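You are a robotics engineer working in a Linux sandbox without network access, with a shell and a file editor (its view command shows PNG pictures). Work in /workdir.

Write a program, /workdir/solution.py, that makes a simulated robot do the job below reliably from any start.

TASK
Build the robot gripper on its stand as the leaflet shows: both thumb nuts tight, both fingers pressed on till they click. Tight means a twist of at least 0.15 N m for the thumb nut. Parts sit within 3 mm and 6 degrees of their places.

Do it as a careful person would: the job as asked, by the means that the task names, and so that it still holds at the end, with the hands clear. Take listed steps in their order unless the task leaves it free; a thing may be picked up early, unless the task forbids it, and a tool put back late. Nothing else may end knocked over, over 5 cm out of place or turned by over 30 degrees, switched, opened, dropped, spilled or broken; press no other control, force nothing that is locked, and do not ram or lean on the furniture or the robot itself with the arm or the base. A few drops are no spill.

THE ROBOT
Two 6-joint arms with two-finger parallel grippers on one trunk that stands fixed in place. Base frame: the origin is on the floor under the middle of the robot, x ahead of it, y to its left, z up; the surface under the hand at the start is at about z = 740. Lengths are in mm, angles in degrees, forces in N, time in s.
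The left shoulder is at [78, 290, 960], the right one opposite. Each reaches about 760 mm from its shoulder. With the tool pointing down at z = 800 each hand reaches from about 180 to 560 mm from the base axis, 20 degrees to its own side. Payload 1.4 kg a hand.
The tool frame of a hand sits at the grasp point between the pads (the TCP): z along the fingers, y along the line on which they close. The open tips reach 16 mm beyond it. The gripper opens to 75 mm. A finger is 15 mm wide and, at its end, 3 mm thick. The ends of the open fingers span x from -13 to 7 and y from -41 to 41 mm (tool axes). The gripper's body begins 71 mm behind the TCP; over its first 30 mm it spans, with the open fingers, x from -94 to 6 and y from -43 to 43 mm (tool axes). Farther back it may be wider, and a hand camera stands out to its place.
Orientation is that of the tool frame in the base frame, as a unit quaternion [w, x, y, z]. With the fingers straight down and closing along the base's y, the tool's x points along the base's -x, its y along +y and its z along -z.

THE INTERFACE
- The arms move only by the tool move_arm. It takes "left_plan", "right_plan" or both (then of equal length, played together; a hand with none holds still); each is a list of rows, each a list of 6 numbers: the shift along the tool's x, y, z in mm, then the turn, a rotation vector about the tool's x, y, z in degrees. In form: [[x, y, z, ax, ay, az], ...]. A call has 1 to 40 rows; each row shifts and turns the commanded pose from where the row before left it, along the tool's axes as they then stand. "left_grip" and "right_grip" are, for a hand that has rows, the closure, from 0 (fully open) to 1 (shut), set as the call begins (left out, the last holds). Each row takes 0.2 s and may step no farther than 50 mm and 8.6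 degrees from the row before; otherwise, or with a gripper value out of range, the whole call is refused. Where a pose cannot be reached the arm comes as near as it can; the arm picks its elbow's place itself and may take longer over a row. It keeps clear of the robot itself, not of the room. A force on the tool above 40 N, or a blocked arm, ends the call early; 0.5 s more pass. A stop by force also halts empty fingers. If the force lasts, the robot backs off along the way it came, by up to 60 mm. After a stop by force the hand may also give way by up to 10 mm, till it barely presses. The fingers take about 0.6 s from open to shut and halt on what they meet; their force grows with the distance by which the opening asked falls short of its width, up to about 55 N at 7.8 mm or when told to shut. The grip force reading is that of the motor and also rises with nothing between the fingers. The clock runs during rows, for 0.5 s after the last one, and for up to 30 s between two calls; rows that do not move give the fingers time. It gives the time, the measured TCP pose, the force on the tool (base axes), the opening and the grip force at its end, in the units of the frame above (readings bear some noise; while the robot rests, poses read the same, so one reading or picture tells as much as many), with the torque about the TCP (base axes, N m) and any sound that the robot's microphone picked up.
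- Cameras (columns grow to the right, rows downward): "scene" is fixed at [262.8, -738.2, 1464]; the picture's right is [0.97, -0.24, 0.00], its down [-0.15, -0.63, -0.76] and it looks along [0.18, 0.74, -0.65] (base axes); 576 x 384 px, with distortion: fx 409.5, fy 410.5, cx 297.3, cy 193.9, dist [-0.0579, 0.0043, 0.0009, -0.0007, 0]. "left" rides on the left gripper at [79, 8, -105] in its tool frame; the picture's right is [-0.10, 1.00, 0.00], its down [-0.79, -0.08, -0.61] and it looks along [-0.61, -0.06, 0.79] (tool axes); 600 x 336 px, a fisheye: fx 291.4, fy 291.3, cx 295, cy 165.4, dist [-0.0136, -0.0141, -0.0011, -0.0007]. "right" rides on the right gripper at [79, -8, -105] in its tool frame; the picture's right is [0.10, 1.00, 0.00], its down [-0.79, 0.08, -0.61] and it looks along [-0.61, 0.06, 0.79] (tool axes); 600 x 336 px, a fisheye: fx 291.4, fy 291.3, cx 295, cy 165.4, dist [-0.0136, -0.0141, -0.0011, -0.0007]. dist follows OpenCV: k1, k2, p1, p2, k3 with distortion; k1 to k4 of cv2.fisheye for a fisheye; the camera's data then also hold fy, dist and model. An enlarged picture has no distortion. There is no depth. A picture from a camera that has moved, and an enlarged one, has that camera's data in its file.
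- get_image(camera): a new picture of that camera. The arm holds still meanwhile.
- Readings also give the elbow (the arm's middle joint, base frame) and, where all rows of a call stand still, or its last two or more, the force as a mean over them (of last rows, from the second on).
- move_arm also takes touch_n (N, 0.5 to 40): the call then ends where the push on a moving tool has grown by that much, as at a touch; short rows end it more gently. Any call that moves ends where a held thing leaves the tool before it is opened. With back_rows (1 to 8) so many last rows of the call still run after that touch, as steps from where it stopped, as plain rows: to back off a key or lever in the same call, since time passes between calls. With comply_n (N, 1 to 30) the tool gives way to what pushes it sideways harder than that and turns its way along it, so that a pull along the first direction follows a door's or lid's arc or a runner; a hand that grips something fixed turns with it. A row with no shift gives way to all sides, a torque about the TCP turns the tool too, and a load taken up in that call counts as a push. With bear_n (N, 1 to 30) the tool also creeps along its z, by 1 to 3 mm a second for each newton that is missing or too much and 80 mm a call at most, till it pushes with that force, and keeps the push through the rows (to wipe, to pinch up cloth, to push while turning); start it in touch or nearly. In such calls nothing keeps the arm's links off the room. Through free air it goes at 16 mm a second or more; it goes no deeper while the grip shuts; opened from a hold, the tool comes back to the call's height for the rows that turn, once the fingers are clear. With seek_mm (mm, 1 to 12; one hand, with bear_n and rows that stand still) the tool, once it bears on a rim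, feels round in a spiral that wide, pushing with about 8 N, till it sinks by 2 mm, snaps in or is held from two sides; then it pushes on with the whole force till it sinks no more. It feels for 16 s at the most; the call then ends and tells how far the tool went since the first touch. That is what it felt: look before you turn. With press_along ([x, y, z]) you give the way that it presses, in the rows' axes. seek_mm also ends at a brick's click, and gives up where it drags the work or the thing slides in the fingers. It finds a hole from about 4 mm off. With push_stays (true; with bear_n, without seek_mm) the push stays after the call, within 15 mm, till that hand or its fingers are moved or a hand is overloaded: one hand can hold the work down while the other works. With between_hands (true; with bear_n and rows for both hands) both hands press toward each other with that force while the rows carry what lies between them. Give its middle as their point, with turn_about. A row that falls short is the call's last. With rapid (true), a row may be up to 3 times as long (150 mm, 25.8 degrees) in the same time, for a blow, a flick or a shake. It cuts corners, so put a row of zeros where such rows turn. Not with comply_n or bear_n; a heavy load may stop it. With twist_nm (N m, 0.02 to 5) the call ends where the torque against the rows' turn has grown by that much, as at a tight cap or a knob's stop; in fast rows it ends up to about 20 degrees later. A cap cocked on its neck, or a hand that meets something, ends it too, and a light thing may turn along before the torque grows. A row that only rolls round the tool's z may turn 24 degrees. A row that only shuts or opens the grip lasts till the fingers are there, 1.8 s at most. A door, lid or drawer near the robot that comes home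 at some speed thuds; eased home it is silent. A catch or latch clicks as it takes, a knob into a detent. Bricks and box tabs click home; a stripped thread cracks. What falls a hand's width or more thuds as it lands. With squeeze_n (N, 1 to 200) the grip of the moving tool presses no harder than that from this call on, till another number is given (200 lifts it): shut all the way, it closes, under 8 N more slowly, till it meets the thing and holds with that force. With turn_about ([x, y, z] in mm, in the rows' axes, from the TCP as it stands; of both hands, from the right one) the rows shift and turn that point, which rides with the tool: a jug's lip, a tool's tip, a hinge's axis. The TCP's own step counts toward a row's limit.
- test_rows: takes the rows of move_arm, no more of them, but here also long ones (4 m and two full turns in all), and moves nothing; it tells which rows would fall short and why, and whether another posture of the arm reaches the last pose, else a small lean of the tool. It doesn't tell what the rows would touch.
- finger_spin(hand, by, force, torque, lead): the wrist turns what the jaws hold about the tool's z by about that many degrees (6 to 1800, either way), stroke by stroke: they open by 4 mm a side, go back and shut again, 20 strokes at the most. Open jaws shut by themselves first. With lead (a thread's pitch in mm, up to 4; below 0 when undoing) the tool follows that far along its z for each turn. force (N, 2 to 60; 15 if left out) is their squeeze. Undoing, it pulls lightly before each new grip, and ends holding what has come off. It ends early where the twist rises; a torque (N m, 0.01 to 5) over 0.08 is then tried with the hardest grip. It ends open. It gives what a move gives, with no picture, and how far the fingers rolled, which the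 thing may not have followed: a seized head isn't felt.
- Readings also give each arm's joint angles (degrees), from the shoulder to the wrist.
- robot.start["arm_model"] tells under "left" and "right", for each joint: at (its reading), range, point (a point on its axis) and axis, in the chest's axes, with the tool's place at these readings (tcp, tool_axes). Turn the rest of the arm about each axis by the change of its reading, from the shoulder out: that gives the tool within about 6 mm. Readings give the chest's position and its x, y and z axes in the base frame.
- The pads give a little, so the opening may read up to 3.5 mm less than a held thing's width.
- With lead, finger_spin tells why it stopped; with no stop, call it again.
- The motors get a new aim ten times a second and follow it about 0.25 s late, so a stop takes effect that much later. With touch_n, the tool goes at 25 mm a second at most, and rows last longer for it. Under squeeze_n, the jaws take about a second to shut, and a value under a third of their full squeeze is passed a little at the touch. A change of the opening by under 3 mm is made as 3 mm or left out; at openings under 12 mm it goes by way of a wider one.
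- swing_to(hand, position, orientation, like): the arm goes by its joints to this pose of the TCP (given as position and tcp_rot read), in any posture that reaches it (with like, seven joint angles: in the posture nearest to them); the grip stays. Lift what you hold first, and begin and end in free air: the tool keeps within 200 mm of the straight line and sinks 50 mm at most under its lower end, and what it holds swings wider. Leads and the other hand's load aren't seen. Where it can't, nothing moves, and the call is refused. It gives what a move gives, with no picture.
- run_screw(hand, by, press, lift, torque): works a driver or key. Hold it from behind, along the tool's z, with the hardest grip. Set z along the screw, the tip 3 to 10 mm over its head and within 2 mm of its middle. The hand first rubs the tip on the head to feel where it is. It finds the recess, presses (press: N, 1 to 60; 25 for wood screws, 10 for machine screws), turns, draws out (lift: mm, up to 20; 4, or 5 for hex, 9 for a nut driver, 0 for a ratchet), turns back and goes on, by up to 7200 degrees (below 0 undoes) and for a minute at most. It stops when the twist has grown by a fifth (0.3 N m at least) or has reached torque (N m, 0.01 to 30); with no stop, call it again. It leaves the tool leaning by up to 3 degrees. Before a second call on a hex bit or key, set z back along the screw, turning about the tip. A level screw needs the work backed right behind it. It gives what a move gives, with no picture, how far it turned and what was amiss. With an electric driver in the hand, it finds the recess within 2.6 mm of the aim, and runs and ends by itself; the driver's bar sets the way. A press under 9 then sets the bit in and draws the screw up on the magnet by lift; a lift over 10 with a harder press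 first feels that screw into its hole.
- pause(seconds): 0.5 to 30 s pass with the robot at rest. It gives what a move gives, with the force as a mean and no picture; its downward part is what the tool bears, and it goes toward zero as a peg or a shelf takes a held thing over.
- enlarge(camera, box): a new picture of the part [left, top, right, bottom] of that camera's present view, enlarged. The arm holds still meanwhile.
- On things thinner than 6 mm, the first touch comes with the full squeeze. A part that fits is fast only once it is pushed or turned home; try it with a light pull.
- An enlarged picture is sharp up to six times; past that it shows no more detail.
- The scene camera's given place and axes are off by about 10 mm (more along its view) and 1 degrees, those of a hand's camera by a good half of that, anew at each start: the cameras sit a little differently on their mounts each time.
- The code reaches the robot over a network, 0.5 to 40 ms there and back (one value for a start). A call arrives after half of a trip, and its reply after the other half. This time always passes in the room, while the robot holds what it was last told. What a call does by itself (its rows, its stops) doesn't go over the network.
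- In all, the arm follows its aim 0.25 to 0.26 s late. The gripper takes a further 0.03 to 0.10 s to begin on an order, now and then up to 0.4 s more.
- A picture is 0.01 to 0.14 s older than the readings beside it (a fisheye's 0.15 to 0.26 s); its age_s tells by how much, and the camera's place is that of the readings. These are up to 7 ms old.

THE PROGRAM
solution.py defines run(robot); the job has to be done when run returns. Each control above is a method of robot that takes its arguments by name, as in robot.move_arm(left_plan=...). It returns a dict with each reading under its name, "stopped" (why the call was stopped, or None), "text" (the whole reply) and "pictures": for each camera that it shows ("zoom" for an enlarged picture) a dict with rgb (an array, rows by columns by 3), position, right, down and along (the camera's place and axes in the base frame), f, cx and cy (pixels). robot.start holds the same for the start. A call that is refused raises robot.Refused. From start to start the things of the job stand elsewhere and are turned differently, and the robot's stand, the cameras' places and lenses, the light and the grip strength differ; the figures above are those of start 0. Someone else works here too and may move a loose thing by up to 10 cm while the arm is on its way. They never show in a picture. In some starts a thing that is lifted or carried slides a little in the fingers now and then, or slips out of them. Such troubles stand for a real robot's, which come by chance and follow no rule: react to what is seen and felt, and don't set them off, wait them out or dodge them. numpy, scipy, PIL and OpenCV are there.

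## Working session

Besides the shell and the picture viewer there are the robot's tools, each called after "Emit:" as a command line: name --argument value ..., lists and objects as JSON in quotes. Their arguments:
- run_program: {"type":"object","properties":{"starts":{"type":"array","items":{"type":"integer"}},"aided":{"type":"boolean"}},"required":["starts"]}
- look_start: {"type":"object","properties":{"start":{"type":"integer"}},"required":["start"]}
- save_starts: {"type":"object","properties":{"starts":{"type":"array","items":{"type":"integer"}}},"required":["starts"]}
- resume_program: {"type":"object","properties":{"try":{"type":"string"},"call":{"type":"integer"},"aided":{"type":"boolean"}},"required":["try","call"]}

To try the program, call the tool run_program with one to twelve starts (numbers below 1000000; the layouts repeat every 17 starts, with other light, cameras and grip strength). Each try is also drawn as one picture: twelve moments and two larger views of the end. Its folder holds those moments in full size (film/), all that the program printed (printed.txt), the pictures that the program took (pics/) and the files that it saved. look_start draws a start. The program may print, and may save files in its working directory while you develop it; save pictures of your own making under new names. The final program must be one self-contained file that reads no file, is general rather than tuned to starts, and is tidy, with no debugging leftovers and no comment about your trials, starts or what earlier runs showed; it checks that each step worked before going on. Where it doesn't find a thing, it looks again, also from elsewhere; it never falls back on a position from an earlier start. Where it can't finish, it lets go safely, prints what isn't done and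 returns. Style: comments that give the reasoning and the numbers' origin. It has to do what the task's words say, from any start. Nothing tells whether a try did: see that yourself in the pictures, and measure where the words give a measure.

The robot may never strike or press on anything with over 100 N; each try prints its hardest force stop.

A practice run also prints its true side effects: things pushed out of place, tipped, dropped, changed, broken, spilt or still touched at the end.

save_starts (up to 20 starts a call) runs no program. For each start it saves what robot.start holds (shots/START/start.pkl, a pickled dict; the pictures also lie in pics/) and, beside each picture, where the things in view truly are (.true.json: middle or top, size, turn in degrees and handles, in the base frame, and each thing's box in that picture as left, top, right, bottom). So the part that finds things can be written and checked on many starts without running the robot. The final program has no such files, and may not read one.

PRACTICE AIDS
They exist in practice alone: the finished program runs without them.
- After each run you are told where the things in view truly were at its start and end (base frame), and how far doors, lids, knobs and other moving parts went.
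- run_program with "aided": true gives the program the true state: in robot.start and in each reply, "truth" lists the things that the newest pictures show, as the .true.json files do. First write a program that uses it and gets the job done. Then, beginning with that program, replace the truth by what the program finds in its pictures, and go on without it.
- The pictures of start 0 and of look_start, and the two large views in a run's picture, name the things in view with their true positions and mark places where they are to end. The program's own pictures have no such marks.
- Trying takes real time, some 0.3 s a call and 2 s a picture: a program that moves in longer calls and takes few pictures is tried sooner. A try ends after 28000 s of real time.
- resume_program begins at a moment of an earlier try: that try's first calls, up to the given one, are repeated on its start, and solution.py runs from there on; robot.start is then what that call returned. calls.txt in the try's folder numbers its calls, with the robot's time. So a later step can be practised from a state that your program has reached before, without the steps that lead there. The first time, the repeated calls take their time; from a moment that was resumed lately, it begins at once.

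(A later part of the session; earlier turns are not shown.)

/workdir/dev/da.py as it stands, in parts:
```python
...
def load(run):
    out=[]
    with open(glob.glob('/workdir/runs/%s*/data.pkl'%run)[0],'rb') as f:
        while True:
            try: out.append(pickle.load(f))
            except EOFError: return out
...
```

Emit:
run_program --starts '[127,129,124,126,123,119,131,133]'

```text
start 127: the program ran to its end; ended at 243 s after 169 calls; force stops 0; side effects: none; picture: runs/052_start127/film.png
truly, at the start (base frame, mm): gear motor middle [534.0, -172.0, 769.0], turned -170.0 degrees; driver board middle [439.0, 147.0, 764.0], turned -88.0 degrees; capacitor middle [504.0, -28.0, 755.0], turned -115.0 degrees; gripper shell middle [441.0, 347.0, 763.0], turned -47.0 degrees; guide deck middle [308.0, 395.0, 748.0], turned -96.0 degrees; brass pinion middle [536.0, 126.0, 750.0], turned 58.0 degrees; slotted cover middle [602.0, -343.0, 761.0], turned -121.0 degrees; toothed rack middle [203.0, 375.0, 757.0], turned 107.0 degrees; finger pad middle [210.0, -438.0, 753.0], turned -43.0 degrees; toothed rack middle [386.0, 102.0, 757.0], turned -90.0 degrees; finger pad middle [427.0, -443.0, 753.0], turned 40.0 degrees; camera mast middle [441.0, 97.0, 776.0], turned -88.0 degrees; wrist camera middle [276.0, -363.0, 752.0], turned 160.0 degrees; thumb nut middle [266.0, -202.0, 749.0], turned -112.0 degrees; gripper finger middle [241.0, 4.0, 748.0], turned 53.0 degrees; thumb nut middle [444.0, -137.0, 749.0], turned -41.0 degrees
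truly, at the end (base frame, mm): gear motor middle [415.0, -45.0, 808.0], turned 100.0 degrees; driver board middle [439.0, 147.0, 764.0], turned -88.0 degrees; capacitor middle [416.0, -77.0, 794.0], turned -129.0 degrees; gripper shell middle [441.0, 347.0, 763.0], turned -47.0 degrees; guide deck middle [308.0, 395.0, 748.0], turned -96.0 degrees; brass pinion middle [536.0, 126.0, 750.0], turned 58.0 degrees; slotted cover middle [602.0, -343.0, 761.0], turned -121.0 degrees; toothed rack middle [203.0, 375.0, 757.0], turned 107.0 degrees; finger pad middle [210.0, -438.0, 753.0], turned -43.0 degrees; toothed rack middle [386.0, 102.0, 757.0], turned -90.0 degrees; finger pad middle [427.0, -443.0, 753.0], turned 40.0 degrees; camera mast middle [441.0, 97.0, 776.0], turned -88.0 degrees; wrist camera middle [276.0, -363.0, 752.0], turned 160.0 degrees; thumb nut middle [266.0, -202.0, 749.0], turned -112.0 degrees; gripper finger middle [241.0, 4.0, 748.0], turned 53.0 degrees; thumb nut middle [444.0, -137.0, 749.0], turned -41.0 degrees
done 2

start 129: the program ran to its end; ended at 239 s after 179 calls; force stops 0; side effects: none; picture: runs/052_start129/film.png
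truly, at the start (base frame, mm): gear motor middle [358.0, -232.0, 769.0], turned -120.0 degrees; driver board middle [549.0, 171.0, 764.0], turned -87.0 degrees; capacitor middle [326.0, 110.0, 755.0], turned -106.0 degrees; gripper shell middle [542.0, 272.0, 763.0], turned 34.0 degrees; guide deck middle [321.0, 278.0, 748.0], turned 111.0 degrees; brass pinion middle [282.0, 39.0, 750.0], turned -92.0 degrees; slotted cover middle [519.0, -314.0, 761.0], turned -73.0 degrees; toothed rack middle [416.0, 99.0, 757.0], turned -89.0 degrees; finger pad middle [350.0, -371.0, 753.0], turned 30.0 degrees; toothed rack middle [557.0, -59.0, 757.0], turned 98.0 degrees; finger pad middle [554.0, -453.0, 753.0], turned -90.0 degrees; camera mast middle [551.0, 120.0, 776.0], turned -87.0 degrees; wrist camera middle [272.0, -429.0, 752.0], turned 126.0 degrees; thumb nut middle [414.0, -339.0, 749.0], turned -4.0 degrees; gripper finger middle [251.0, -350.0, 748.0], turned 13.0 degrees; thumb nut middle [297.0, -153.0, 749.0], turned -134.0 degrees
truly, at the end (base frame, mm): gear motor middle [464.0, -45.0, 808.0], turned 163.0 degrees; driver board middle [549.0, 171.0, 764.0], turned -87.0 degrees; capacitor middle [465.0, -77.0, 794.0], turned 31.0 degrees; gripper shell middle [542.0, 272.0, 763.0], turned 34.0 degrees; guide deck middle [321.0, 278.0, 748.0], turned 111.0 degrees; brass pinion middle [282.0, 39.0, 750.0], turned -92.0 degrees; slotted cover middle [519.0, -314.0, 761.0], turned -73.0 degrees; toothed rack middle [416.0, 99.0, 757.0], turned -89.0 degrees; finger pad middle [350.0, -371.0, 753.0], turned 30.0 degrees; toothed rack middle [557.0, -59.0, 757.0], turned 98.0 degrees; finger pad middle [554.0, -453.0, 753.0], turned -90.0 degrees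; camera mast middle [551.0, 120.0, 776.0], turned -87.0 degrees; wrist camera middle [272.0, -429.0, 752.0], turned 126.0 degrees; thumb nut middle [414.0, -339.0, 749.0], turned -4.0 degrees; gripper finger middle [251.0, -350.0, 748.0], turned 13.0 degrees; thumb nut middle [297.0, -153.0, 749.0], turned -134.0 degrees
done 2

start 124: the program ran to its end; ended at 256 s after 196 calls; force stops 0; side effects: none; picture: runs/052_start124/film.png
truly, at the start (base frame, mm): gear motor middle [244.0, 161.0, 769.0], turned 76.0 degrees; driver board middle [555.0, 206.0, 764.0], turned -61.0 degrees; capacitor middle [448.0, 449.0, 755.0], turned 139.0 degrees; gripper shell middle [458.0, 331.0, 763.0], turned -160.0 degrees; guide deck middle [329.0, 498.0, 748.0], turned 99.0 degrees; brass pinion middle [244.0, 324.0, 750.0], turned -100.0 degrees; slotted cover middle [433.0, -214.0, 761.0], turned -107.0 degrees; toothed rack middle [255.0, 259.0, 757.0], turned 136.0 degrees; finger pad middle [349.0, -208.0, 753.0], turned 48.0 degrees; toothed rack middle [313.0, 37.0, 757.0], turned 75.0 degrees; finger pad middle [702.0, -257.0, 753.0], turned 99.0 degrees; camera mast middle [580.0, 162.0, 776.0], turned -61.0 degrees; wrist camera middle [531.0, -176.0, 752.0], turned 69.0 degrees; thumb nut middle [417.0, 244.0, 749.0], turned -29.0 degrees; gripper finger middle [372.0, -29.0, 748.0], turned -85.0 degrees; thumb nut middle [493.0, -68.0, 749.0], turned 116.0 degrees
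truly, at the end (base frame, mm): gear motor middle [465.0, 55.0, 808.0], turned -14.0 degrees; driver board middle [555.0, 206.0, 764.0], turned -61.0 degrees; capacitor middle [465.0, 23.0, 794.0], turned 47.0 degrees; gripper shell middle [458.0, 331.0, 763.0], turned -160.0 degrees; guide deck middle [329.0, 498.0, 748.0], turned 99.0 degrees; brass pinion middle [244.0, 324.0, 750.0], turned -100.0 degrees; slotted cover middle [433.0, -214.0, 761.0], turned -107.0 degrees; toothed rack middle [255.0, 259.0, 757.0], turned 136.0 degrees; finger pad middle [349.0, -208.0, 753.0], turned 48.0 degrees; toothed rack middle [313.0, 37.0, 757.0], turned 75.0 degrees; finger pad middle [702.0, -257.0, 753.0], turned 99.0 degrees; camera mast middle [580.0, 162.0, 776.0], turned -61.0 degrees; wrist camera middle [531.0, -176.0, 752.0], turned 69.0 degrees; thumb nut middle [417.0, 244.0, 749.0], turned -29.0 degrees; gripper finger middle [372.0, -29.0, 748.0], turned -85.0 degrees; thumb nut middle [493.0, -68.0, 749.0], turned 116.0 degrees
done 2

start 126: the program ran to its end; ended at 247 s after 196 calls; force stops 0; side effects: none; picture: runs/052_start126/film.png
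truly, at the start (base frame, mm): gear motor middle [409.0, -49.0, 769.0], turned 75.0 degrees; driver board middle [645.0, 164.0, 764.0], turned -98.0 degrees; capacitor middle [340.0, -70.0, 755.0], turned 151.0 degrees; gripper shell middle [384.0, 84.0, 763.0], turned 173.0 degrees; guide deck middle [516.0, 130.0, 748.0], turned 100.0 degrees; brass pinion middle [573.0, 282.0, 750.0], turned -136.0 degrees; slotted cover middle [540.0, -448.0, 761.0], turned -101.0 degrees; toothed rack middle [409.0, 242.0, 757.0], turned -105.0 degrees; finger pad middle [533.0, -247.0, 753.0], turned 33.0 degrees; toothed rack middle [328.0, 232.0, 757.0], turned -112.0 degrees; finger pad middle [598.0, -311.0, 753.0], turned 100.0 degrees; camera mast middle [638.0, 113.0, 776.0], turned -98.0 degrees; wrist camera middle [405.0, -281.0, 752.0], turned 81.0 degrees; thumb nut middle [526.0, -312.0, 749.0], turned -63.0 degrees; gripper finger middle [695.0, -13.0, 748.0], turned 156.0 degrees; thumb nut middle [463.0, -499.0, 749.0], turned -150.0 degrees
truly, at the end (base frame, mm): gear motor middle [565.0, -96.0, 808.0], turned 102.0 degrees; driver board middle [645.0, 164.0, 764.0], turned -98.0 degrees; capacitor middle [565.0, -127.0, 794.0], turned 110.0 degrees; gripper shell middle [384.0, 84.0, 763.0], turned 173.0 degrees; guide deck middle [516.0, 130.0, 748.0], turned 100.0 degrees; brass pinion middle [573.0, 282.0, 750.0], turned -136.0 degrees; slotted cover middle [540.0, -448.0, 761.0], turned -101.0 degrees; toothed rack middle [409.0, 242.0, 757.0], turned -105.0 degrees; finger pad middle [533.0, -247.0, 753.0], turned 33.0 degrees; toothed rack middle [328.0, 232.0, 757.0], turned -112.0 degrees; finger pad middle [598.0, -311.0, 753.0], turned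 100.0 degrees; camera mast middle [638.0, 113.0, 776.0], turned -98.0 degrees; wrist camera middle [405.0, -281.0, 752.0], turned 81.0 degrees; thumb nut middle [526.0, -312.0, 749.0], turned -63.0 degrees; gripper finger middle [695.0, -13.0, 748.0], turned 156.0 degrees; thumb nut middle [463.0, -499.0, 749.0], turned -150.0 degrees
done 2

start 123: the program ran to its end; ended at 614 s after 529 calls; force stops 0; side effects: none; picture: runs/052_start123/film.png
truly, at the start (base frame, mm): gear motor middle [404.0, -16.0, 769.0], turned -89.0 degrees; driver board middle [515.0, 148.0, 764.0], turned -126.0 degrees; capacitor middle [470.0, 40.0, 755.0], turned -145.0 degrees; gripper shell middle [631.0, 332.0, 763.0], turned -126.0 degrees; guide deck middle [451.0, 403.0, 748.0], turned -22.0 degrees; brass pinion middle [308.0, 243.0, 750.0], turned -151.0 degrees; slotted cover middle [497.0, -430.0, 761.0], turned -111.0 degrees; toothed rack middle [331.0, 60.0, 757.0], turned 41.0 degrees; finger pad middle [343.0, -55.0, 753.0], turned -70.0 degrees; toothed rack middle [306.0, 332.0, 757.0], turned 91.0 degrees; finger pad middle [327.0, -464.0, 753.0], turned -41.0 degrees; camera mast middle [485.0, 107.0, 776.0], turned -126.0 degrees; wrist camera middle [563.0, -143.0, 752.0], turned 8.0 degrees; thumb nut middle [415.0, -258.0, 749.0], turned 47.0 degrees; gripper finger middle [514.0, -293.0, 748.0], turned 4.0 degrees; thumb nut middle [303.0, -393.0, 749.0], turned 34.0 degrees
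truly, at the end (base frame, mm): gear motor middle [465.0, -45.0, 808.0], turned -120.0 degrees; driver board middle [515.0, 148.0, 764.0], turned -126.0 degrees; capacitor middle [465.0, -77.0, 794.0], turned 81.0 degrees; gripper shell middle [631.0, 332.0, 763.0], turned -126.0 degrees; guide deck middle [451.0, 403.0, 748.0], turned -22.0 degrees; brass pinion middle [308.0, 243.0, 750.0], turned -151.0 degrees; slotted cover middle [497.0, -430.0, 761.0], turned -111.0 degrees; toothed rack middle [331.0, 60.0, 757.0], turned 41.0 degrees; finger pad middle [343.0, -55.0, 753.0], turned -70.0 degrees; toothed rack middle [306.0, 332.0, 757.0], turned 91.0 degrees; finger pad middle [327.0, -464.0, 753.0], turned -41.0 degrees; camera mast middle [485.0, 107.0, 776.0], turned -126.0 degrees; wrist camera middle [563.0, -143.0, 752.0], turned 8.0 degrees; thumb nut middle [415.0, -258.0, 749.0], turned 47.0 degrees; gripper finger middle [514.0, -293.0, 748.0], turned 4.0 degrees; thumb nut middle [303.0, -393.0, 749.0], turned 34.0 degrees
done 2

start 119: the program ran to its end; ended at 241 s after 164 calls; force stops 0; side effects: none; picture: runs/052_start119/film.png
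truly, at the start (base frame, mm): gear motor middle [417.0, 171.0, 769.0], turned 158.0 degrees; driver board middle [565.0, 219.0, 764.0], turned -102.0 degrees; capacitor middle [284.0, 62.0, 755.0], turned 88.0 degrees; gripper shell middle [556.0, 348.0, 763.0], turned -17.0 degrees; guide deck middle [418.0, 301.0, 748.0], turned -78.0 degrees; brass pinion middle [418.0, -31.0, 750.0], turned -167.0 degrees; slotted cover middle [624.0, -335.0, 761.0], turned -89.0 degrees; toothed rack middle [631.0, 443.0, 757.0], turned -6.0 degrees; finger pad middle [425.0, -357.0, 753.0], turned 33.0 degrees; toothed rack middle [429.0, 489.0, 757.0], turned 157.0 degrees; finger pad middle [348.0, -51.0, 753.0], turned -125.0 degrees; camera mast middle [554.0, 169.0, 776.0], turned -102.0 degrees; wrist camera middle [491.0, -240.0, 752.0], turned -38.0 degrees; thumb nut middle [552.0, -122.0, 749.0], turned -80.0 degrees; gripper finger middle [426.0, 48.0, 748.0], turned -168.0 degrees; thumb nut middle [421.0, -221.0, 749.0], turned -147.0 degrees
truly, at the end (base frame, mm): gear motor middle [515.0, 5.0, 808.0], turned 112.0 degrees; driver board middle [565.0, 219.0, 764.0], turned -102.0 degrees; capacitor middle [516.0, -27.0, 794.0], turned 11.0 degrees; gripper shell middle [556.0, 348.0, 763.0], turned -17.0 degrees; guide deck middle [418.0, 301.0, 748.0], turned -78.0 degrees; brass pinion middle [418.0, -31.0, 750.0], turned -167.0 degrees; slotted cover middle [624.0, -335.0, 761.0], turned -89.0 degrees; toothed rack middle [631.0, 443.0, 757.0], turned -6.0 degrees; finger pad middle [425.0, -357.0, 753.0], turned 33.0 degrees; toothed rack middle [429.0, 489.0, 757.0], turned 157.0 degrees; finger pad middle [348.0, -51.0, 753.0], turned -125.0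 degrees; camera mast middle [554.0, 169.0, 776.0], turned -102.0 degrees; wrist camera middle [491.0, -240.0, 752.0], turned -38.0 degrees; thumb nut middle [552.0, -122.0, 749.0], turned -80.0 degrees; gripper finger middle [426.0, 48.0, 748.0], turned -168.0 degrees; thumb nut middle [421.0, -221.0, 749.0], turned -147.0 degrees
done 2

start 131: the program ran to its end; ended at 373 s after 268 calls; force stops 0; side effects: none; picture: runs/052_start131/film.png
truly, at the start (base frame, mm): gear motor middle [343.0, 122.0, 769.0], turned 170.0 degrees; driver board middle [534.0, 125.0, 764.0], turned -78.0 degrees; capacitor middle [387.0, 20.0, 755.0], turned -151.0 degrees; gripper shell middle [228.0, 153.0, 763.0], turned 113.0 degrees; guide deck middle [311.0, -24.0, 748.0], turned -104.0 degrees; brass pinion middle [500.0, -124.0, 750.0], turned 87.0 degrees; slotted cover middle [439.0, -422.0, 761.0], turned -60.0 degrees; toothed rack middle [474.0, 229.0, 757.0], turned -143.0 degrees; finger pad middle [323.0, -256.0, 753.0], turned 153.0 degrees; toothed rack middle [289.0, 393.0, 757.0], turned -51.0 degrees; finger pad middle [291.0, -576.0, 753.0], turned -149.0 degrees; camera mast middle [545.0, 76.0, 776.0], turned -78.0 degrees; wrist camera middle [202.0, -247.0, 752.0], turned 176.0 degrees; thumb nut middle [283.0, -202.0, 749.0], turned -54.0 degrees; gripper finger middle [266.0, -372.0, 748.0], turned 161.0 degrees; thumb nut middle [528.0, 12.0, 749.0], turned -4.0 degrees
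truly, at the end (base frame, mm): gear motor middle [415.0, -96.0, 808.0], turned 110.0 degrees; driver board middle [534.0, 125.0, 764.0], turned -78.0 degrees; capacitor middle [415.0, -128.0, 794.0], turned 103.0 degrees; gripper shell middle [228.0, 153.0, 763.0], turned 113.0 degrees; guide deck middle [311.0, -24.0, 748.0], turned -104.0 degrees; brass pinion middle [500.0, -124.0, 750.0], turned 87.0 degrees; slotted cover middle [439.0, -422.0, 761.0], turned -60.0 degrees; toothed rack middle [474.0, 229.0, 757.0], turned -143.0 degrees; finger pad middle [323.0, -256.0, 753.0], turned 153.0 degrees; toothed rack middle [289.0, 393.0, 757.0], turned -51.0 degrees; finger pad middle [291.0, -576.0, 753.0], turned -149.0 degrees; camera mast middle [545.0, 76.0, 776.0], turned -78.0 degrees; wrist camera middle [202.0, -247.0, 752.0], turned 176.0 degrees; thumb nut middle [283.0, -202.0, 749.0], turned -54.0 degrees; gripper finger middle [266.0, -372.0, 748.0], turned 161.0 degrees; thumb nut middle [528.0, 12.0, 749.0], turned -4.0 degrees
done 2

start 133: the program ran to its end; ended at 233 s after 162 calls; force stops 0; side effects: none; picture: runs/052_start133/film.png
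truly, at the start (base frame, mm): gear motor middle [420.0, 471.0, 769.0], turned 151.0 degrees; driver board middle [437.0, 257.0, 764.0], turned -87.0 degrees; capacitor middle [218.0, 189.0, 755.0], turned -11.0 degrees; gripper shell middle [641.0, 329.0, 763.0], turned -77.0 degrees; guide deck middle [343.0, 278.0, 748.0], turned -92.0 degrees; brass pinion middle [284.0, 191.0, 750.0], turned 177.0 degrees; slotted cover middle [512.0, -283.0, 761.0], turned -83.0 degrees; toothed rack middle [436.0, 371.0, 757.0], turned 168.0 degrees; finger pad middle [356.0, -122.0, 753.0], turned 78.0 degrees; toothed rack middle [245.0, 455.0, 757.0], turned -117.0 degrees; finger pad middle [379.0, -176.0, 753.0], turned -155.0 degrees; camera mast middle [440.0, 206.0, 776.0], turned -87.0 degrees; wrist camera middle [554.0, -157.0, 752.0], turned 74.0 degrees; thumb nut middle [437.0, -242.0, 749.0], turned -135.0 degrees; gripper finger middle [332.0, 123.0, 748.0], turned -103.0 degrees; thumb nut middle [361.0, -252.0, 749.0], turned 76.0 degrees
truly, at the end (base frame, mm): gear motor middle [465.0, 55.0, 808.0], turned 56.0 degrees; driver board middle [437.0, 257.0, 764.0], turned -87.0 degrees; capacitor middle [465.0, 24.0, 794.0], turned -74.0 degrees; gripper shell middle [641.0, 329.0, 763.0], turned -77.0 degrees; guide deck middle [343.0, 278.0, 748.0], turned -92.0 degrees; brass pinion middle [284.0, 191.0, 750.0], turned 177.0 degrees; slotted cover middle [512.0, -283.0, 761.0], turned -83.0 degrees; toothed rack middle [436.0, 371.0, 757.0], turned 168.0 degrees; finger pad middle [356.0, -122.0, 753.0], turned 78.0 degrees; toothed rack middle [245.0, 455.0, 757.0], turned -117.0 degrees; finger pad middle [379.0, -176.0, 753.0], turned -155.0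 degrees; camera mast middle [440.0, 206.0, 776.0], turned -87.0 degrees; wrist camera middle [554.0, -157.0, 752.0], turned 74.0 degrees; thumb nut middle [437.0, -242.0, 749.0], turned -135.0 degrees; gripper finger middle [332.0, 123.0, 748.0], turned -103.0 degrees; thumb nut middle [361.0, -252.0, 749.0], turned 76.0 degrees
done 2
```

```bash
cd /workdir; for s in 127 129 124 126 119 131 133 123; do echo "== $s"; sed -n '/checkpoint 1/,$p' runs/052_start$s/log.txt | grep -E "watcher|down|pressed|SEATED|HALT|resought" | cut -c1-150; done
```

```text
== 127
 134  215.4  watcher True 4421 200 313.32 0.22 0.61
 154  230.7  down [0.13 0.79 1.12 1.66 0.92 0.  ]
 159  234.8   pressed 6 False [ 0.1   1.16  1.15  2.39  1.2  -0.  ]
 164  238.4   pressed 12 False [-0.04  1.28  1.18  2.5   1.46  0.  ]
 169  242.5 SEATED capacitor [ 0.21  1.07  0.88  0.71  0.15 -0.  ] 0.69
== 129
 134  192.3  watcher True 4416 200 391.50 0.40 0.79
 162  221.9   resought 6.2/6.5 [capa:121/0.77 stand:939/0.84 moto:353/0.73 capa:52/0.40 stand:1236/0.71 moto:186/0.57] [-0.  0.  0.  0.  0. -0.] [ 0.3
 169  228.2   resought 3.8/3.5 [capa:109/0.86 stand:888/0.79 moto:390/0.63 capa:21/0.22 stand:1270/0.72 moto:179/0.55] [-0.3 -0.   0.2  0.  -0.5 -0. ]
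 169  228.2  down [-0.17  0.81  0.29  0.33  0.13 -0.  ]
 174  232.5 SEATED capacitor [-0.02  2.2   0.15  4.63  0.06 -0.  ] 0.74
 177  238.9  watcher True 4460 200 273.77 0.75 0.02
 179  238.9 SEATED capacitor [ 0.15  0.03  0.52 -0.67 -0.86  0.  ] 0.70
== 124
 136  205.9  watcher True 4085 200 350.27 0.15 -0.20
 171  236.2  down [-0.59 -0.83  8.   -0.16  0.19  0.  ]
 186  247.1  down [-0.08  2.01  1.08  0.3  -0.34 -0.  ]
 191  251.3   resought 1.5/1.1 [capa:56/0.76 stand:693/0.65 moto:402/0.66 capa:33/0.50 stand:1439/0.66 moto:50/0.63] [-0.2  0.2  0.1 -0.8 -0.9  0.2] [
 191  251.3   pressed 6 False [ 0.54  1.31  0.94 -0.96 -1.44  0.  ]
 196  255.6 SEATED capacitor [ 0.23  1.87  0.07  4.44 -0.9   0.  ] 0.69
== 126
 116  171.8  watcher True 2790 200 298.50 0.12 0.47
 153  207.0  down [ 1.83 -1.71  8.84  0.63 -0.19  0.  ]
 186  236.5  down [-0.06  0.21  0.77  0.49  0.35  0.  ]
 191  240.2   resought 5.0/5.7 [capa:152/0.40 stand:1186/0.39 moto:159/0.11 capa:95/0.56 stand:1129/0.72 moto:209/0.68] [ 1.9  0.8 -0.1  2.2 -0.3 -0. 
 191  240.2 SEATED capacitor [-0.74  1.75  1.25  0.32  0.01  0.  ] 0.34
 194  246.7  watcher True 2774 200 302.94 0.70 0.39
 196  246.7 SEATED capacitor [ 0.17  0.38  0.48 -0.16  0.64  0.  ] 0.64
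== 119
 136  212.2  watcher True 4375 200 305.45 0.53 0.61
 154  226.8   resought 5.2/5.4 [capa:125/0.73 stand:862/0.75 moto:228/0.67 capa:22/0.26 stand:1082/0.58 moto:226/0.64] [-0.5 -0.1  0.8  0.5  0.7  0.1]
 154  226.8  down [-0.25  0.9  -0.52  4.28  1.05 -0.  ]
 159  231.5 SEATED capacitor [ 0.14  2.86 -0.15  5.48  0.72 -0.  ] 0.67
 162  240.8  watcher True 4327 200 301.77 0.87 -0.06
 164  240.8 SEATED capacitor [ 0.11 -0.29  0.38 -0.13  0.11 -0.  ] 0.70
== 131
 178  290.1  watcher False 4007 200 605.37 0.57 0.92
 180  301.7  watcher True 3872 200 417.29 0.30 0.70
 218  331.8  down [1.38 2.89 8.69 2.18 0.6  0.  ]
 237  347.4  down [ 0.18 -0.36  8.11  0.09  0.42 -0.  ]
 263  368.8  down [-1.14  1.33  0.8   0.24  0.28 -0.  ]
 268  372.8 SEATED capacitor [-0.54  1.31  0.17  4.3   0.71 -0.  ] 0.75
== 133
 133  205.4  watcher False 4678 200 534.79 0.27 -0.44
 135  213.6  watcher True 4731 200 353.06 0.07 -0.25
 157  228.8  down [-0.67  1.17  0.42  1.42  0.28  0.  ]
 162  232.7 SEATED capacitor [-0.07  0.49  0.42 -0.79 -0.86 -0.  ] 0.59
== 123
 155  244.6  watcher True 4202 200 336.95 0.48 -0.44
 190  282.1  down [-2.91 -0.94  8.26  0.02  0.52 -0.  ]
 222  314.2  down [-3.64  1.84  8.26  0.43  0.51 -0.  ]
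 275  361.4  down [-2.69 -1.63  8.27 -0.22  0.34  0.  ]
 279  371.0  watcher True 4266 200 399.85 0.22 -0.24
 328  414.6  down [-3.14 -0.58  8.36 -0.05  0.88  0.  ]
 382  463.0  down [-1.88 -0.42  8.39 -0.06  0.37  0.  ]
 428  505.5  down [-2.12  0.53  8.39 -0.16  0.22 -0.  ]
 475  548.7  down [-3.39 -0.92  8.4  -0.15  0.71 -0.  ]
 478  552.4 HALT the capacitor won't go in
 496  584.0  watcher True 4229 200 287.49 0.12 0.51
 524  609.6   resought 1.3/1.7 [capa:93/0.66 stand:855/0.74 moto:405/0.62 capa:48/0.35 stand:1175/0.65 moto:238/0.41] [-0.1 -0.   0.1 -0.4  0.7  0. ] 
 524  609.6  down [-0.19  0.87 -0.8   1.05  0.17 -0.  ]
 529  613.9 SEATED capacitor [ 0.03  0.7   0.37  0.31  0.15 -0.  ] 0.66
```

```bash
cd /workdir; sed -n '/checkpoint 1/,$p' runs/052_start123/log.txt | cut -c1-190 | head -90; cat dev/kv.py
```

```text
 128  194.5 checkpoint 1 cpu 37.02
 128  194.5 plan capacitor@[471, 39, 754]/0.76 22.34 [[l [471.  39.] 16 40 5.95] [l [360. 190.] 16 40 1.01] [r [360. 190.] 16 40 0.94] [r seat 16 40 5.44]]
 132  203.5  locate 0 [59] 0.72 [ 0.17 -2.34 -0.29  0.74 -0.21 -0.08]
 134  205.6  locate 0 [59] 0.79 [-0.17  0.63  0.71  0.08 -0.04 -0.  ]
 134  205.6  at grip [-0.03  0.51  0.13 -0.2   0.1  -0.06]
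 135  208.2  shut 14.80 16.00 34.70
 137  209.9  in hand 0.43 [-0.37 -0.45 -0.24 -0.55  0.68  0.42] 14.80 
 137  209.9 plan capacitor@[471, 37, 754]/0.76 16.46 [[l [360. 190.] 16 41 1.08] [r [360. 190.] 16 40 0.94] [r seat 16 40 5.44]]
 139  214.4  in hand 0.67 [ 0.38  0.23 -0.4   0.24 -0.45 -0.19] 14.80 
 143  220.3 plan capacitor@[360, 190, 754]/0.76 8.38 [[r [360. 190.] 16 40 0.94] [r seat 16 40 5.44]]
 147  230.7  locate 0 [148] 0.89 [-2.8   4.09 -0.77 -0.85 -0.04  0.01]
 149  232.8  locate 0 [137] 0.83 [-0.58 -0.61  0.58 -0.31 -0.01 -0.05]
 149  232.8  at grip [-2.2  -1.3  -1.    0.07 -0.31  0.04]
 150  234.0    nudge [ 0.   -0.2   0.   -0.24  0.18  0.  ] [-0.05 -0.04 -0.05 -0.36  0.22  0.03]
 151  234.0  locate 0 [139] 0.84 [ 0.67 -0.04  0.49 -0.31 -0.06  0.04]
 151  234.0  at grip [-1.01  0.02 -1.02 -0.36 -0.03  0.15]
 152  236.7  shut 14.80 16.00 34.80
 154  238.4  in hand 0.76 [ 0.02 -0.04  0.08 -0.42  0.4   0.33] 14.80 
 154  238.4 plan capacitor@[357, 194, 754]/0.76 5.48 [[r seat 16 40 5.48]]
 155  244.6  watcher True 4202 200 336.95 0.48 -0.44
 158  251.4  in hand 0.65 [ 0.71  0.04 -0.88  0.31 -0.02 -0.26] 14.60 
 160  251.4   observe 9.0 [capa:74/0.68 stand:1162/0.77 moto:108/0.31 capa:45/0.93 stand:997/0.72 moto:209/0.71] [ 0.3 -0.  -0.5 -0.5 -0.1  0.4] [-0.7 -0.1 -0. ]
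 160  251.4   gate [-2.28 -2.11 37.88 -0.29  0.28 -0.  ]
 162  254.4   gate [-3.65 -1.77  1.78 -0.47  0.74 -0.  ]
 164  254.4   observe 9.4 [capa:84/0.88 stand:1487/0.70 moto:102/0.23 capa:36/0.74 stand:1162/0.68 moto:221/0.70] [ 0.   0.1 -0.   0.1 -0.1 -0. ] [-1.1  0.3 -0. ]
 164  254.4   gate [-3.6  -2.18  1.51 -0.24  0.76 -0.  ]
 165  255.8    nudge [ 0.    0.    0.   -0.92 -0.26  0.  ] [ 0.03 -0.   -0.01 -0.07  0.02  0.14]
 165  255.8   gate [-3.5  -1.98  1.53 -0.25  0.77 -0.  ]
 166  256.9    nudge [ 0.    0.    0.   -0.89 -0.21  0.  ] [-0.04 -0.   -0.   -0.01 -0.01  0.04]
 166  256.9   gate [-3.37 -2.19  1.56 -0.24  0.79  0.  ]
 167  258.1    nudge [ 0.    0.    0.   -0.88 -0.28  0.  ] [ 0.04  0.   -0.01 -0.01  0.03  0.12]
 167  258.1   gate [-3.5  -1.99  1.55 -0.28  0.83 -0.  ]
 168  259.2    nudge [ 0.    0.    0.   -0.88 -0.21 -0.05] [ 0.03 -0.01  0.03 -0.05 -0.09 -0.08]
 168  259.2   gate [-3.6  -1.51  1.58 -0.18  0.79 -0.  ]
 169  260.3    nudge [ 0.    0.   -0.12  0.   -0.15 -2.99] [-0.05  0.01 -0.    0.68 -0.28 -2.8 ]
 169  260.3   gate [-3.77 -1.26  1.78  0.32 -0.21 -0.  ]
 170  261.5    nudge [ 0.    0.    0.   -0.88  0.    0.  ] [-0.02 -0.   -0.02  0.    0.01  0.03]
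 170  261.5   gate [-3.62 -1.36  1.88  0.32 -0.21  0.  ]
 171  262.6    nudge [ 0.    0.    0.   -0.86  0.    0.  ] [ 0.01  0.01  0.   -0.    0.   -0.02]
 171  262.6   gate [-3.67 -1.28  1.79  0.31 -0.22 -0.  ]
 172  263.7    nudge [ 0.    0.    0.   -0.86  0.    0.  ] [-0.01  0.01 -0.01 -0.02  0.01  0.08]
 172  263.7   gate [-3.61 -1.36  1.74  0.29 -0.19  0.  ]
 173  264.9    nudge [ 0.    0.    0.   -0.86  0.    0.  ] [ 0.02 -0.01  0.    0.01 -0.01 -0.01]
 173  264.9   gate [-3.71 -1.18  1.82  0.3  -0.19 -0.  ]
 174  266.0    nudge [ 0.    0.    0.   -0.86  0.05  0.  ] [-0.05  0.    0.04 -0.06 -0.    0.  ]
 174  266.0   gate [-3.47 -1.52  1.67  0.31 -0.21  0.  ]
 175  267.1    nudge [ 0.    0.    0.   -0.84 -0.08  0.  ] [-0.05 -0.   -0.02 -0.01  0.03  0.19]
 175  267.1   gate [-3.3  -1.93  1.74  0.26 -0.13 -0.  ]
 176  268.3    nudge [ 0.    0.    0.   -0.84 -0.21  0.  ] [ 0.07 -0.04  0.05 -0.06 -0.08  0.  ]
 176  268.3   gate [-3.56 -1.21  1.95  0.35 -0.16 -0.  ]
 177  269.4    nudge [ 0.    0.    0.   -0.84  0.    0.  ] [-0.13  0.01  0.01  0.01 -0.04 -0.12]
 177  269.4   gate [-3.1  -1.99  1.89  0.4  -0.19  0.  ]
 178  270.5    nudge [ 0.    0.    0.   -0.8  -0.25  0.  ] [ 0.14  0.01 -0.01 -0.02 -0.13  0.17]
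 178  270.5   gate [-3.84 -0.71  1.99  0.49 -0.05  0.  ]
 179  271.7    nudge [ 0.    0.    0.   -0.86  0.2   0.  ] [-0.08  0.    0.02  0.   -0.09 -0.05]
 179  271.7   gate [-3.72 -1.02  2.01  0.58 -0.03  0.  ]
 180  272.8    nudge [ 0.    0.    0.   -0.85  0.1   0.  ] [-0.03 -0.    0.    0.    0.04 -0.01]
 180  272.8   gate [-3.58 -1.34  1.97  0.54 -0.04  0.  ]
 181  273.9    nudge [ 0.    0.    0.   -0.85  0.    0.  ] [ 0.04 -0.    0.03 -0.06  0.02  0.02]
 181  273.9   gate [-3.6  -1.1   1.87  0.54 -0.07 -0.  ]
 182  275.1    nudge [ 0.    0.    0.   -0.84  0.06  0.  ] [-0.05 -0.   -0.04  0.06 -0.01 -0.03]
 182  275.1   gate [-3.41 -1.42  2.05  0.54 -0.07  0.  ]
 183  276.2    nudge [ 0.    0.    0.   -0.82 -0.05  0.  ] [ 0.07 -0.    0.04 -0.07 -0.21  0.03]
 183  276.2   gate [-3.88 -0.34  2.2   0.74 -0.01  0.  ]
 184  277.4    nudge [ 0.    0.    0.   -0.83  0.31  0.  ] [ 0.05  0.02 -0.01 -0.01  0.04  0.01]
 184  277.4   gate [-4.01 -0.09  2.06  0.7  -0.02  0.  ]
 185  278.5    nudge [ 0.    0.    0.   -0.84  0.4   0.  ] [ 0.06 -0.01 -0.03 -0.01  0.15  0.24]
 185  278.5   gate [-4.08 -0.14  2.05  0.53  0.04  0.  ]
 186  279.6    nudge [ 0.    0.    0.   -0.86  0.39  0.  ] [-0.    0.    0.08 -0.15  0.47  0.37]
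 187  281.0   dip to 2.30 [-3.43 -2.4   7.55 -0.1   0.85 -0.  ] [-3.8 -1.6  4.1]
 188  282.1   sink to -2.00 [-3.46 -0.89  7.24 -0.04  1.09 -0.  ] [ 0.  -1.6  7.3]
 190  282.1   observe 7.9 [capa:74/0.90 stand:1478/0.64 moto:85/0.20 capa:29/0.60 stand:1145/0.65 moto:222/0.72] [-0.2 -0.3  0.2  0.4  0.  -0.4] [-1.1  0.2  0. ]
 190  282.1  down [-2.91 -0.94  8.26  0.02  0.52 -0.  ]
 192  284.5   gate [-5.51 -3.48  0.   -0.15  0.71 -0.  ]
 194  286.3   gate [-5.28 -1.22  0.   -0.63  1.17 -0.  ]
 196  286.3   observe 8.9 [capa:82/0.92 stand:1483/0.66 moto:101/0.23 capa:34/0.61 stand:1132/0.67 moto:221/0.73] [ 0.1  0.3 -0.3 -0.2 -0.   0.2] [-1.1  0.2 -0. ]
 196  286.3   gate [-4.7  -1.82  0.   -0.57  1.43  0.  ]
 197  287.7    nudge [ 0.    0.   -0.35  0.   -0.11 -2.76] [ 0.01 -0.01 -0.18  0.84 -0.48 -2.8 ]
 197  287.7   gate [-5.37 -0.55  0.08  0.15  0.46 -0.  ]
 198  288.8    nudge [ 0.    0.   -0.55  0.    0.39 -1.74] [-0.06 -0.02 -0.36  0.92  0.76 -1.28]
 198  288.8   gate [-4.81 -3.43  0.63 -0.51 -0.06 -0.  ]
 199  290.0    nudge [ 0.    0.   -0.42  0.   -0.51 -2.9 ] [ 0.04 -0.02 -0.01  0.78 -0.34 -3.14]
 199  290.0   gate [-5.39 -2.2   1.22  0.21 -1.15  0.  ]
 200  291.1    nudge [ 0.    0.    0.   -1.29 -0.07  0.  ] [-0.14  0.03 -0.02 -0.1  -0.15  0.42]
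 200  291.1   gate [-4.95 -2.68  1.3   0.3  -0.94 -0.  ]
 201  292.3    nudge [ 0.    0.    0.   -1.24 -0.26  0.  ] [ 0.02 -0.01 -0.01 -0.02 -0.07  0.15]
 201  292.3   gate [-5.07 -2.31  1.5   0.35 -0.86 -0.  ]
 202  293.5    nudge [ 0.    0.    0.   -1.23 -0.14  0.  ] [ 0.03 -0.01  0.14 -0.26  0.    0.31]
 202  293.5   gate [-5.17 -2.1   0.98  0.32 -0.79  0.  ]
 203  294.6    nudge [ 0.    0.    0.   -1.24 -0.07  0.  ] [-0.19 -0.   -0.03 -0.03 -0.2   0.03]
"""kv.py run pattern-or-numbers... [size=] [cols=] [raw] -> tmp/m.png of kept pictures with overlays"""
import sys; sys.path[:0]=['/workdir/src','/workdir/dev']
from viz import *
from i_grasp import *
import ck,glob,os
def loadk(f):
    d=ck.load(f); p=Picture.__new__(Picture); p.rgb=cv2.imdecode(d['jpg'],1)[...,::-1].copy(); p.f=d['f']; p.centre=d['centre']; p.size=np.array(p.rgb.shape[1::-1]); p.pose=d['pose']; p.grey=d['grey']
    p.hand=(hand_model(round(d['width'],1)),inv(d['mount'])); return p,d['solids']
if __name__=='__main__':
    o=dict(a.split('=') for a in sys.argv[2:] if '=' in a); run=glob.glob('/workdir/runs/'+sys.argv[1]+'*')[0]
    fs=sorted(glob.glob(run+'/k/*.pkl'),key=lambda f:int(os.path.basename(f).split('_')[1]))
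    sel=[]
    for a in sys.argv[2:]:
        if '=' in a: continue
        if a[0].isdigit():
            lo,hi=(a.split('-')*2)[:2]; sel+=[f for f in fs if int(lo)<=int(os.path.basename(f)[:4])<=int(hi)]
        else: sel+=[f for f in fs if a in os.path.basename(f)]
    size=int(o.get('size',400)); ims=[]
    for f in sel:
        p,solids=loadk(f); k=size/p.size.max()
        ims.append(overlay(p,[] if o.get('raw') else solids,k,gamma=1))
    mont(ims,int(o.get('cols',3)),labels=[os.path.basename(f)[:-4] for f in sel]); print(len(ims))
```

```bash
cd /workdir; python dev/kv.py 052_start123 160-164 190 cols=3 size=520; python - <<'E'
import pickle,numpy as np
np.set_printoptions(precision=2,suppress=True,linewidth=200)
f=open('/workdir/runs/052_start123/data.pkl','rb')
while True:
    try: name,n,t,k=pickle.load(f)
    except EOFError: break
    if name=='send' and 156<=n<=175: print(n,k['side'],'aim',np.array(k['aims'])[0],np.array(k['aims'])[-1],'read',k['read'],'band',k['band'],k['force'])
E
```

```text
6
156 right aim [ 56.67  43.47  82.82  12.83  68.76 -27.3 ] [ 18.88  41.88  78.36  52.7   47.77 -85.8 ] read [ 19.3   40.75  79.16  53.6   48.71 -85.4 ] band [0.37 1.36 0.73 0.64 0.74 0.58] [-8.4 -1.7  0.6]
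161 right aim [ 20.03  43.16  81.17  50.24  47.76 -84.68] [ 20.11  45.12  83.13  46.01  47.66 -84.55] read [ 19.71  43.77  82.48  47.38  48.68 -84.83] band [0.37 1.36 0.71 0.64 0.74 0.58] [-0.1 -0.8  1.8]
162 right aim [ 19.71  43.59  82.3   47.35  48.59 -84.83] [ 19.71  43.59  82.3   47.35  48.59 -84.83] read [ 19.6   43.68  82.58  47.3   48.71 -84.88] band [0.37 1.36 0.71 0.64 0.74 0.58] [ 0.8 -0.1  0. ]
165 right aim [ 19.6   43.51  82.4   45.61  47.51 -84.89] [ 19.6   43.51  82.4   46.35  48.37 -84.89] read [ 19.57  43.68  82.58  47.19  48.69 -84.79] band [0.37 1.36 0.71 0.64 0.74 0.58] [ 2.5 -0.3 -0.1]
166 right aim [ 19.57  43.5   82.4   45.31  47.33 -84.79] [ 19.57  43.5   82.4   46.28  48.39 -84.79] read [ 19.53  43.68  82.58  47.19  48.68 -84.73] band [0.37 1.36 0.71 0.64 0.74 0.58] [ 3.2  0.2 -0.3]
167 right aim [ 19.53  43.5   82.4   45.07  47.07 -84.74] [ 19.53  43.5   82.4   46.28  48.31 -84.74] read [ 19.54  43.68  82.57  47.17  48.69 -84.63] band [0.37 1.36 0.71 0.64 0.74 0.58] [ 3.2 -0.1 -0.2]
168 right aim [ 19.54  43.5   82.39  44.82  46.93 -85.27] [ 19.54  43.5   82.39  46.27  48.39 -84.68] read [ 19.56  43.67  82.6   47.12  48.63 -84.68] band [0.37 1.36 0.71 0.64 0.74 0.58] [2.9 0.5 0.7]
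169 right aim [ 19.56  43.5   81.55  47.1   46.86 -89.21] [ 19.56  43.5   82.3   47.1   48.4  -87.67] read [ 19.54  43.68  82.6   47.81  48.41 -87.52] band [0.37 1.36 0.71 0.64 0.74 0.58] [-0.5 -0.6  0.5]
170 right aim [ 19.54  43.51  82.42  45.21  48.32 -87.52] [ 19.54  43.51  82.42  46.9   48.32 -87.52] read [ 19.52  43.68  82.59  47.81  48.39 -87.47] band [0.37 1.36 0.71 0.64 0.74 0.58] [ 2.5  0.2 -0.1]
171 right aim [ 19.52  43.5   82.4   45.01  48.31 -87.47] [ 19.52  43.5   82.4   46.93  48.31 -87.47] read [ 19.52  43.69  82.59  47.81  48.4  -87.47] band [0.37 1.36 0.71 0.64 0.74 0.58] [ 2.6 -0.2  1.4]
172 right aim [ 19.52  43.51  82.41  44.99  48.31 -87.47] [ 19.52  43.51  82.41  46.92  48.31 -87.47] read [ 19.52  43.7   82.58  47.79  48.41 -87.4 ] band [0.37 1.36 0.71 0.64 0.74 0.58] [ 2.5 -0.1 -0.2]
173 right aim [ 19.52  43.52  82.4   44.98  48.32 -87.41] [ 19.52  43.52  82.4   46.9   48.32 -87.41] read [ 19.53  43.69  82.59  47.79  48.4  -87.4 ] band [0.37 1.36 0.71 0.64 0.74 0.58] [ 2.4 -0.1  0.5]
174 right aim [ 19.53  43.51  82.4   44.98  49.26 -87.4 ] [ 19.53  43.51  82.4   46.9   48.36 -87.4 ] read [ 19.5   43.69  82.62  47.73  48.41 -87.4 ] band [0.37 1.36 0.71 0.64 0.74 0.58] [ 1.1  0.1 -0.3]
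175 right aim [ 19.5   43.51  82.44  44.95  46.84 -87.4 ] [ 19.5   43.51  82.44  46.87  48.24 -87.4 ] read [ 19.47  43.68  82.6   47.73  48.41 -87.25] band [0.37 1.36 0.71 0.64 0.74 0.58] [-0.5  1.6 -0.2]
```

View /workdir/tmp/m.png

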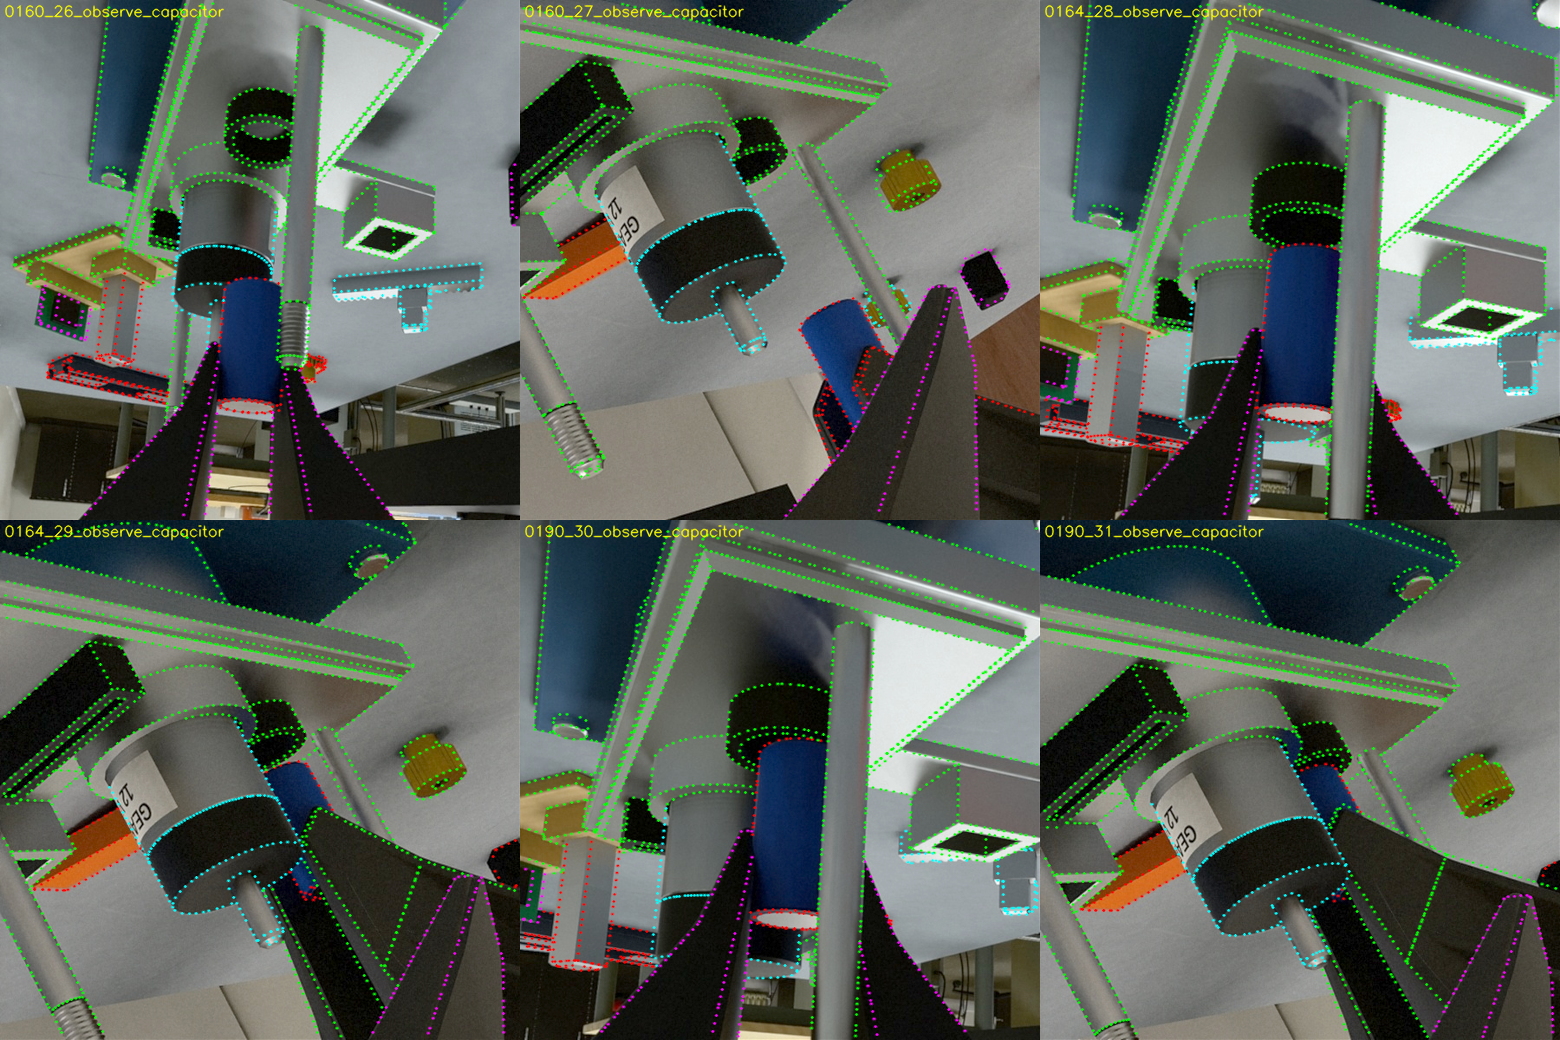

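```bash
cd /workdir; cat dev/synth.py; grep -c . tmp/synth2.txt; grep FAIL tmp/synth2.txt | cut -c1-400
```

```text
"""random layouts, planner only"""
from wrap import *
from l_main import *
import io,devlog,time
R={'motor':(244,598,-232,471,620),'board':(437,645,117,351,600),'capacitor':(218,571,-200,449,600),'shell':(228,693,84,507,660),'deck':(268,600,-24,498,600),'pinion':(225,600,-124,498,620),
'cover':(413,640,-455,-186,580),'rack':(203,650,-59,600,660),'pad':(210,702,-576,13,680),'mast':(440,650,70,305,610),'camera':(202,620,-511,154,620),'nut':(234,650,-511,244,660),'finger':(234,695,-372,188,690)}
def key(t): return next(k for k in R if k in t.kind.name)
seed=int(sys.argv[1])
for trial in range(int(sys.argv[2])):
    rng=np.random.default_rng(seed*1000+trial)
    n,c=ck.load('/workdir/runs/050_start%d/ck_found.pkl'%rng.choice([114,116,118,120,123,124])); c.__class__=Builder; c.shunned=[]; c.placed={}; c.doubted=False
    was=c.stand.pose.copy(); c.stand.pose[:2,3]=rng.uniform(400,565),rng.uniform(-95,55); c.easel=c.stand.pose@inv(was)@c.easel; c.set_easel(c.easel,5)
    old=c.things; c.things=[t for t in old if t is c.stand]
    for t in sorted([t for t in old if t.kind],key=lambda t:-t.model.radius):
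        x0,x1,y0,y1,rm=R[key(t)]
        for k in range(2000):
            p=np.array([rng.uniform(x0,x1),rng.uniform(y0,y1)]); r=np.hypot(p[0]-78,abs(p[1])-290)
            if r>rm or (k<300 and rng.random()>(r/rm)**2): continue
            a=rng.uniform(-126,-55)-heading(t.pose) if False else (rng.uniform(-12,12) if t.kind in (BOARD,MAST,COVER) else rng.uniform(-180,180))
            W=pose(rot_z(a))@t.pose; W=shift(*(p-apply(W,t.model.middle)[:2]),0)@W
            if c.part_gap(t.model,W,[],floor=False)>18: break
        t.pose=W; c.things.append(t)
    c.front=0.; c.front=min(c.inland(apply(t.pose,t.model.corners)).min() for t in c.things)
    t0=time.time(); w=c.walled_in(); print('trial',seed,trial,c.stand.pose[:2,3].round(),'walled',w,round(time.time()-t0,1),flush=True)
    for step in [None]*len(w)+STEPS:
        t0=time.time(); t=c.pick(step.kind,step) if step else w.pop(); devlog.S.f=io.StringIO()
        p=t.middle(); info=(t.kind.name,p[:2].round(),round(np.hypot(p[0]-78,abs(p[1])-290)),round(heading(t.pose)))
        try: c.plan(t,step); h,b=devlog.S.path[-1]; l=devlog.S.f.getvalue()[17:-1]
        except Halt as e:
            print('  FAIL',info,'step' if step else 'aside',flush=True); l=''
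            ck.dump((n,c),'/workdir/tmp/synth_%d_%d_%s.pkl'%(seed,trial,key(t)))
        if l and (float(l.split('/')[1].split()[1])>25): print('  ',l,info,round(time.time()-t0,1),flush=True)
        if step: t.pose=step.seat(c); t.built=True; c.placed[step]=t
        elif l: t.pose=b.choice(h)[0]
145
  FAIL ('finger', array([686.,   9.]), 670, 24) aside
  FAIL ('finger', array([686.,   9.]), 670, 24) step
  FAIL ('thumb nut', array([620.,  -9.]), 611, -23) aside
  FAIL ('thumb nut', array([620.,  -9.]), 611, -23) step
  FAIL ('finger', array([682., 117.]), 629, 84) step
  FAIL ('thumb nut', array([609., -92.]), 566, 3) step
  FAIL ('finger', array([629., -20.]), 614, -29) aside
  FAIL ('shell', array([678., 473.]), 627, 111) step
  FAIL ('finger', array([629., -20.]), 614, -29) step
  FAIL ('finger', array([ 640., -173.]), 574, 129) step
  FAIL ('deck', array([293.,  -7.]), 355, 45) step
  FAIL ('cover', array([ 452., -424.]), 398, 81) step
  FAIL ('finger', array([667., -13.]), 651, -93) step
  FAIL ('deck', array([497., 425.]), 440, 24) step
  FAIL ('finger', array([677., -64.]), 641, -58) step
  FAIL ('finger', array([629., -60.]), 597, -165) aside
  FAIL ('finger', array([629., -60.]), 597, -165) step
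  FAIL ('finger', array([661.,  48.]), 632, 90) step
```

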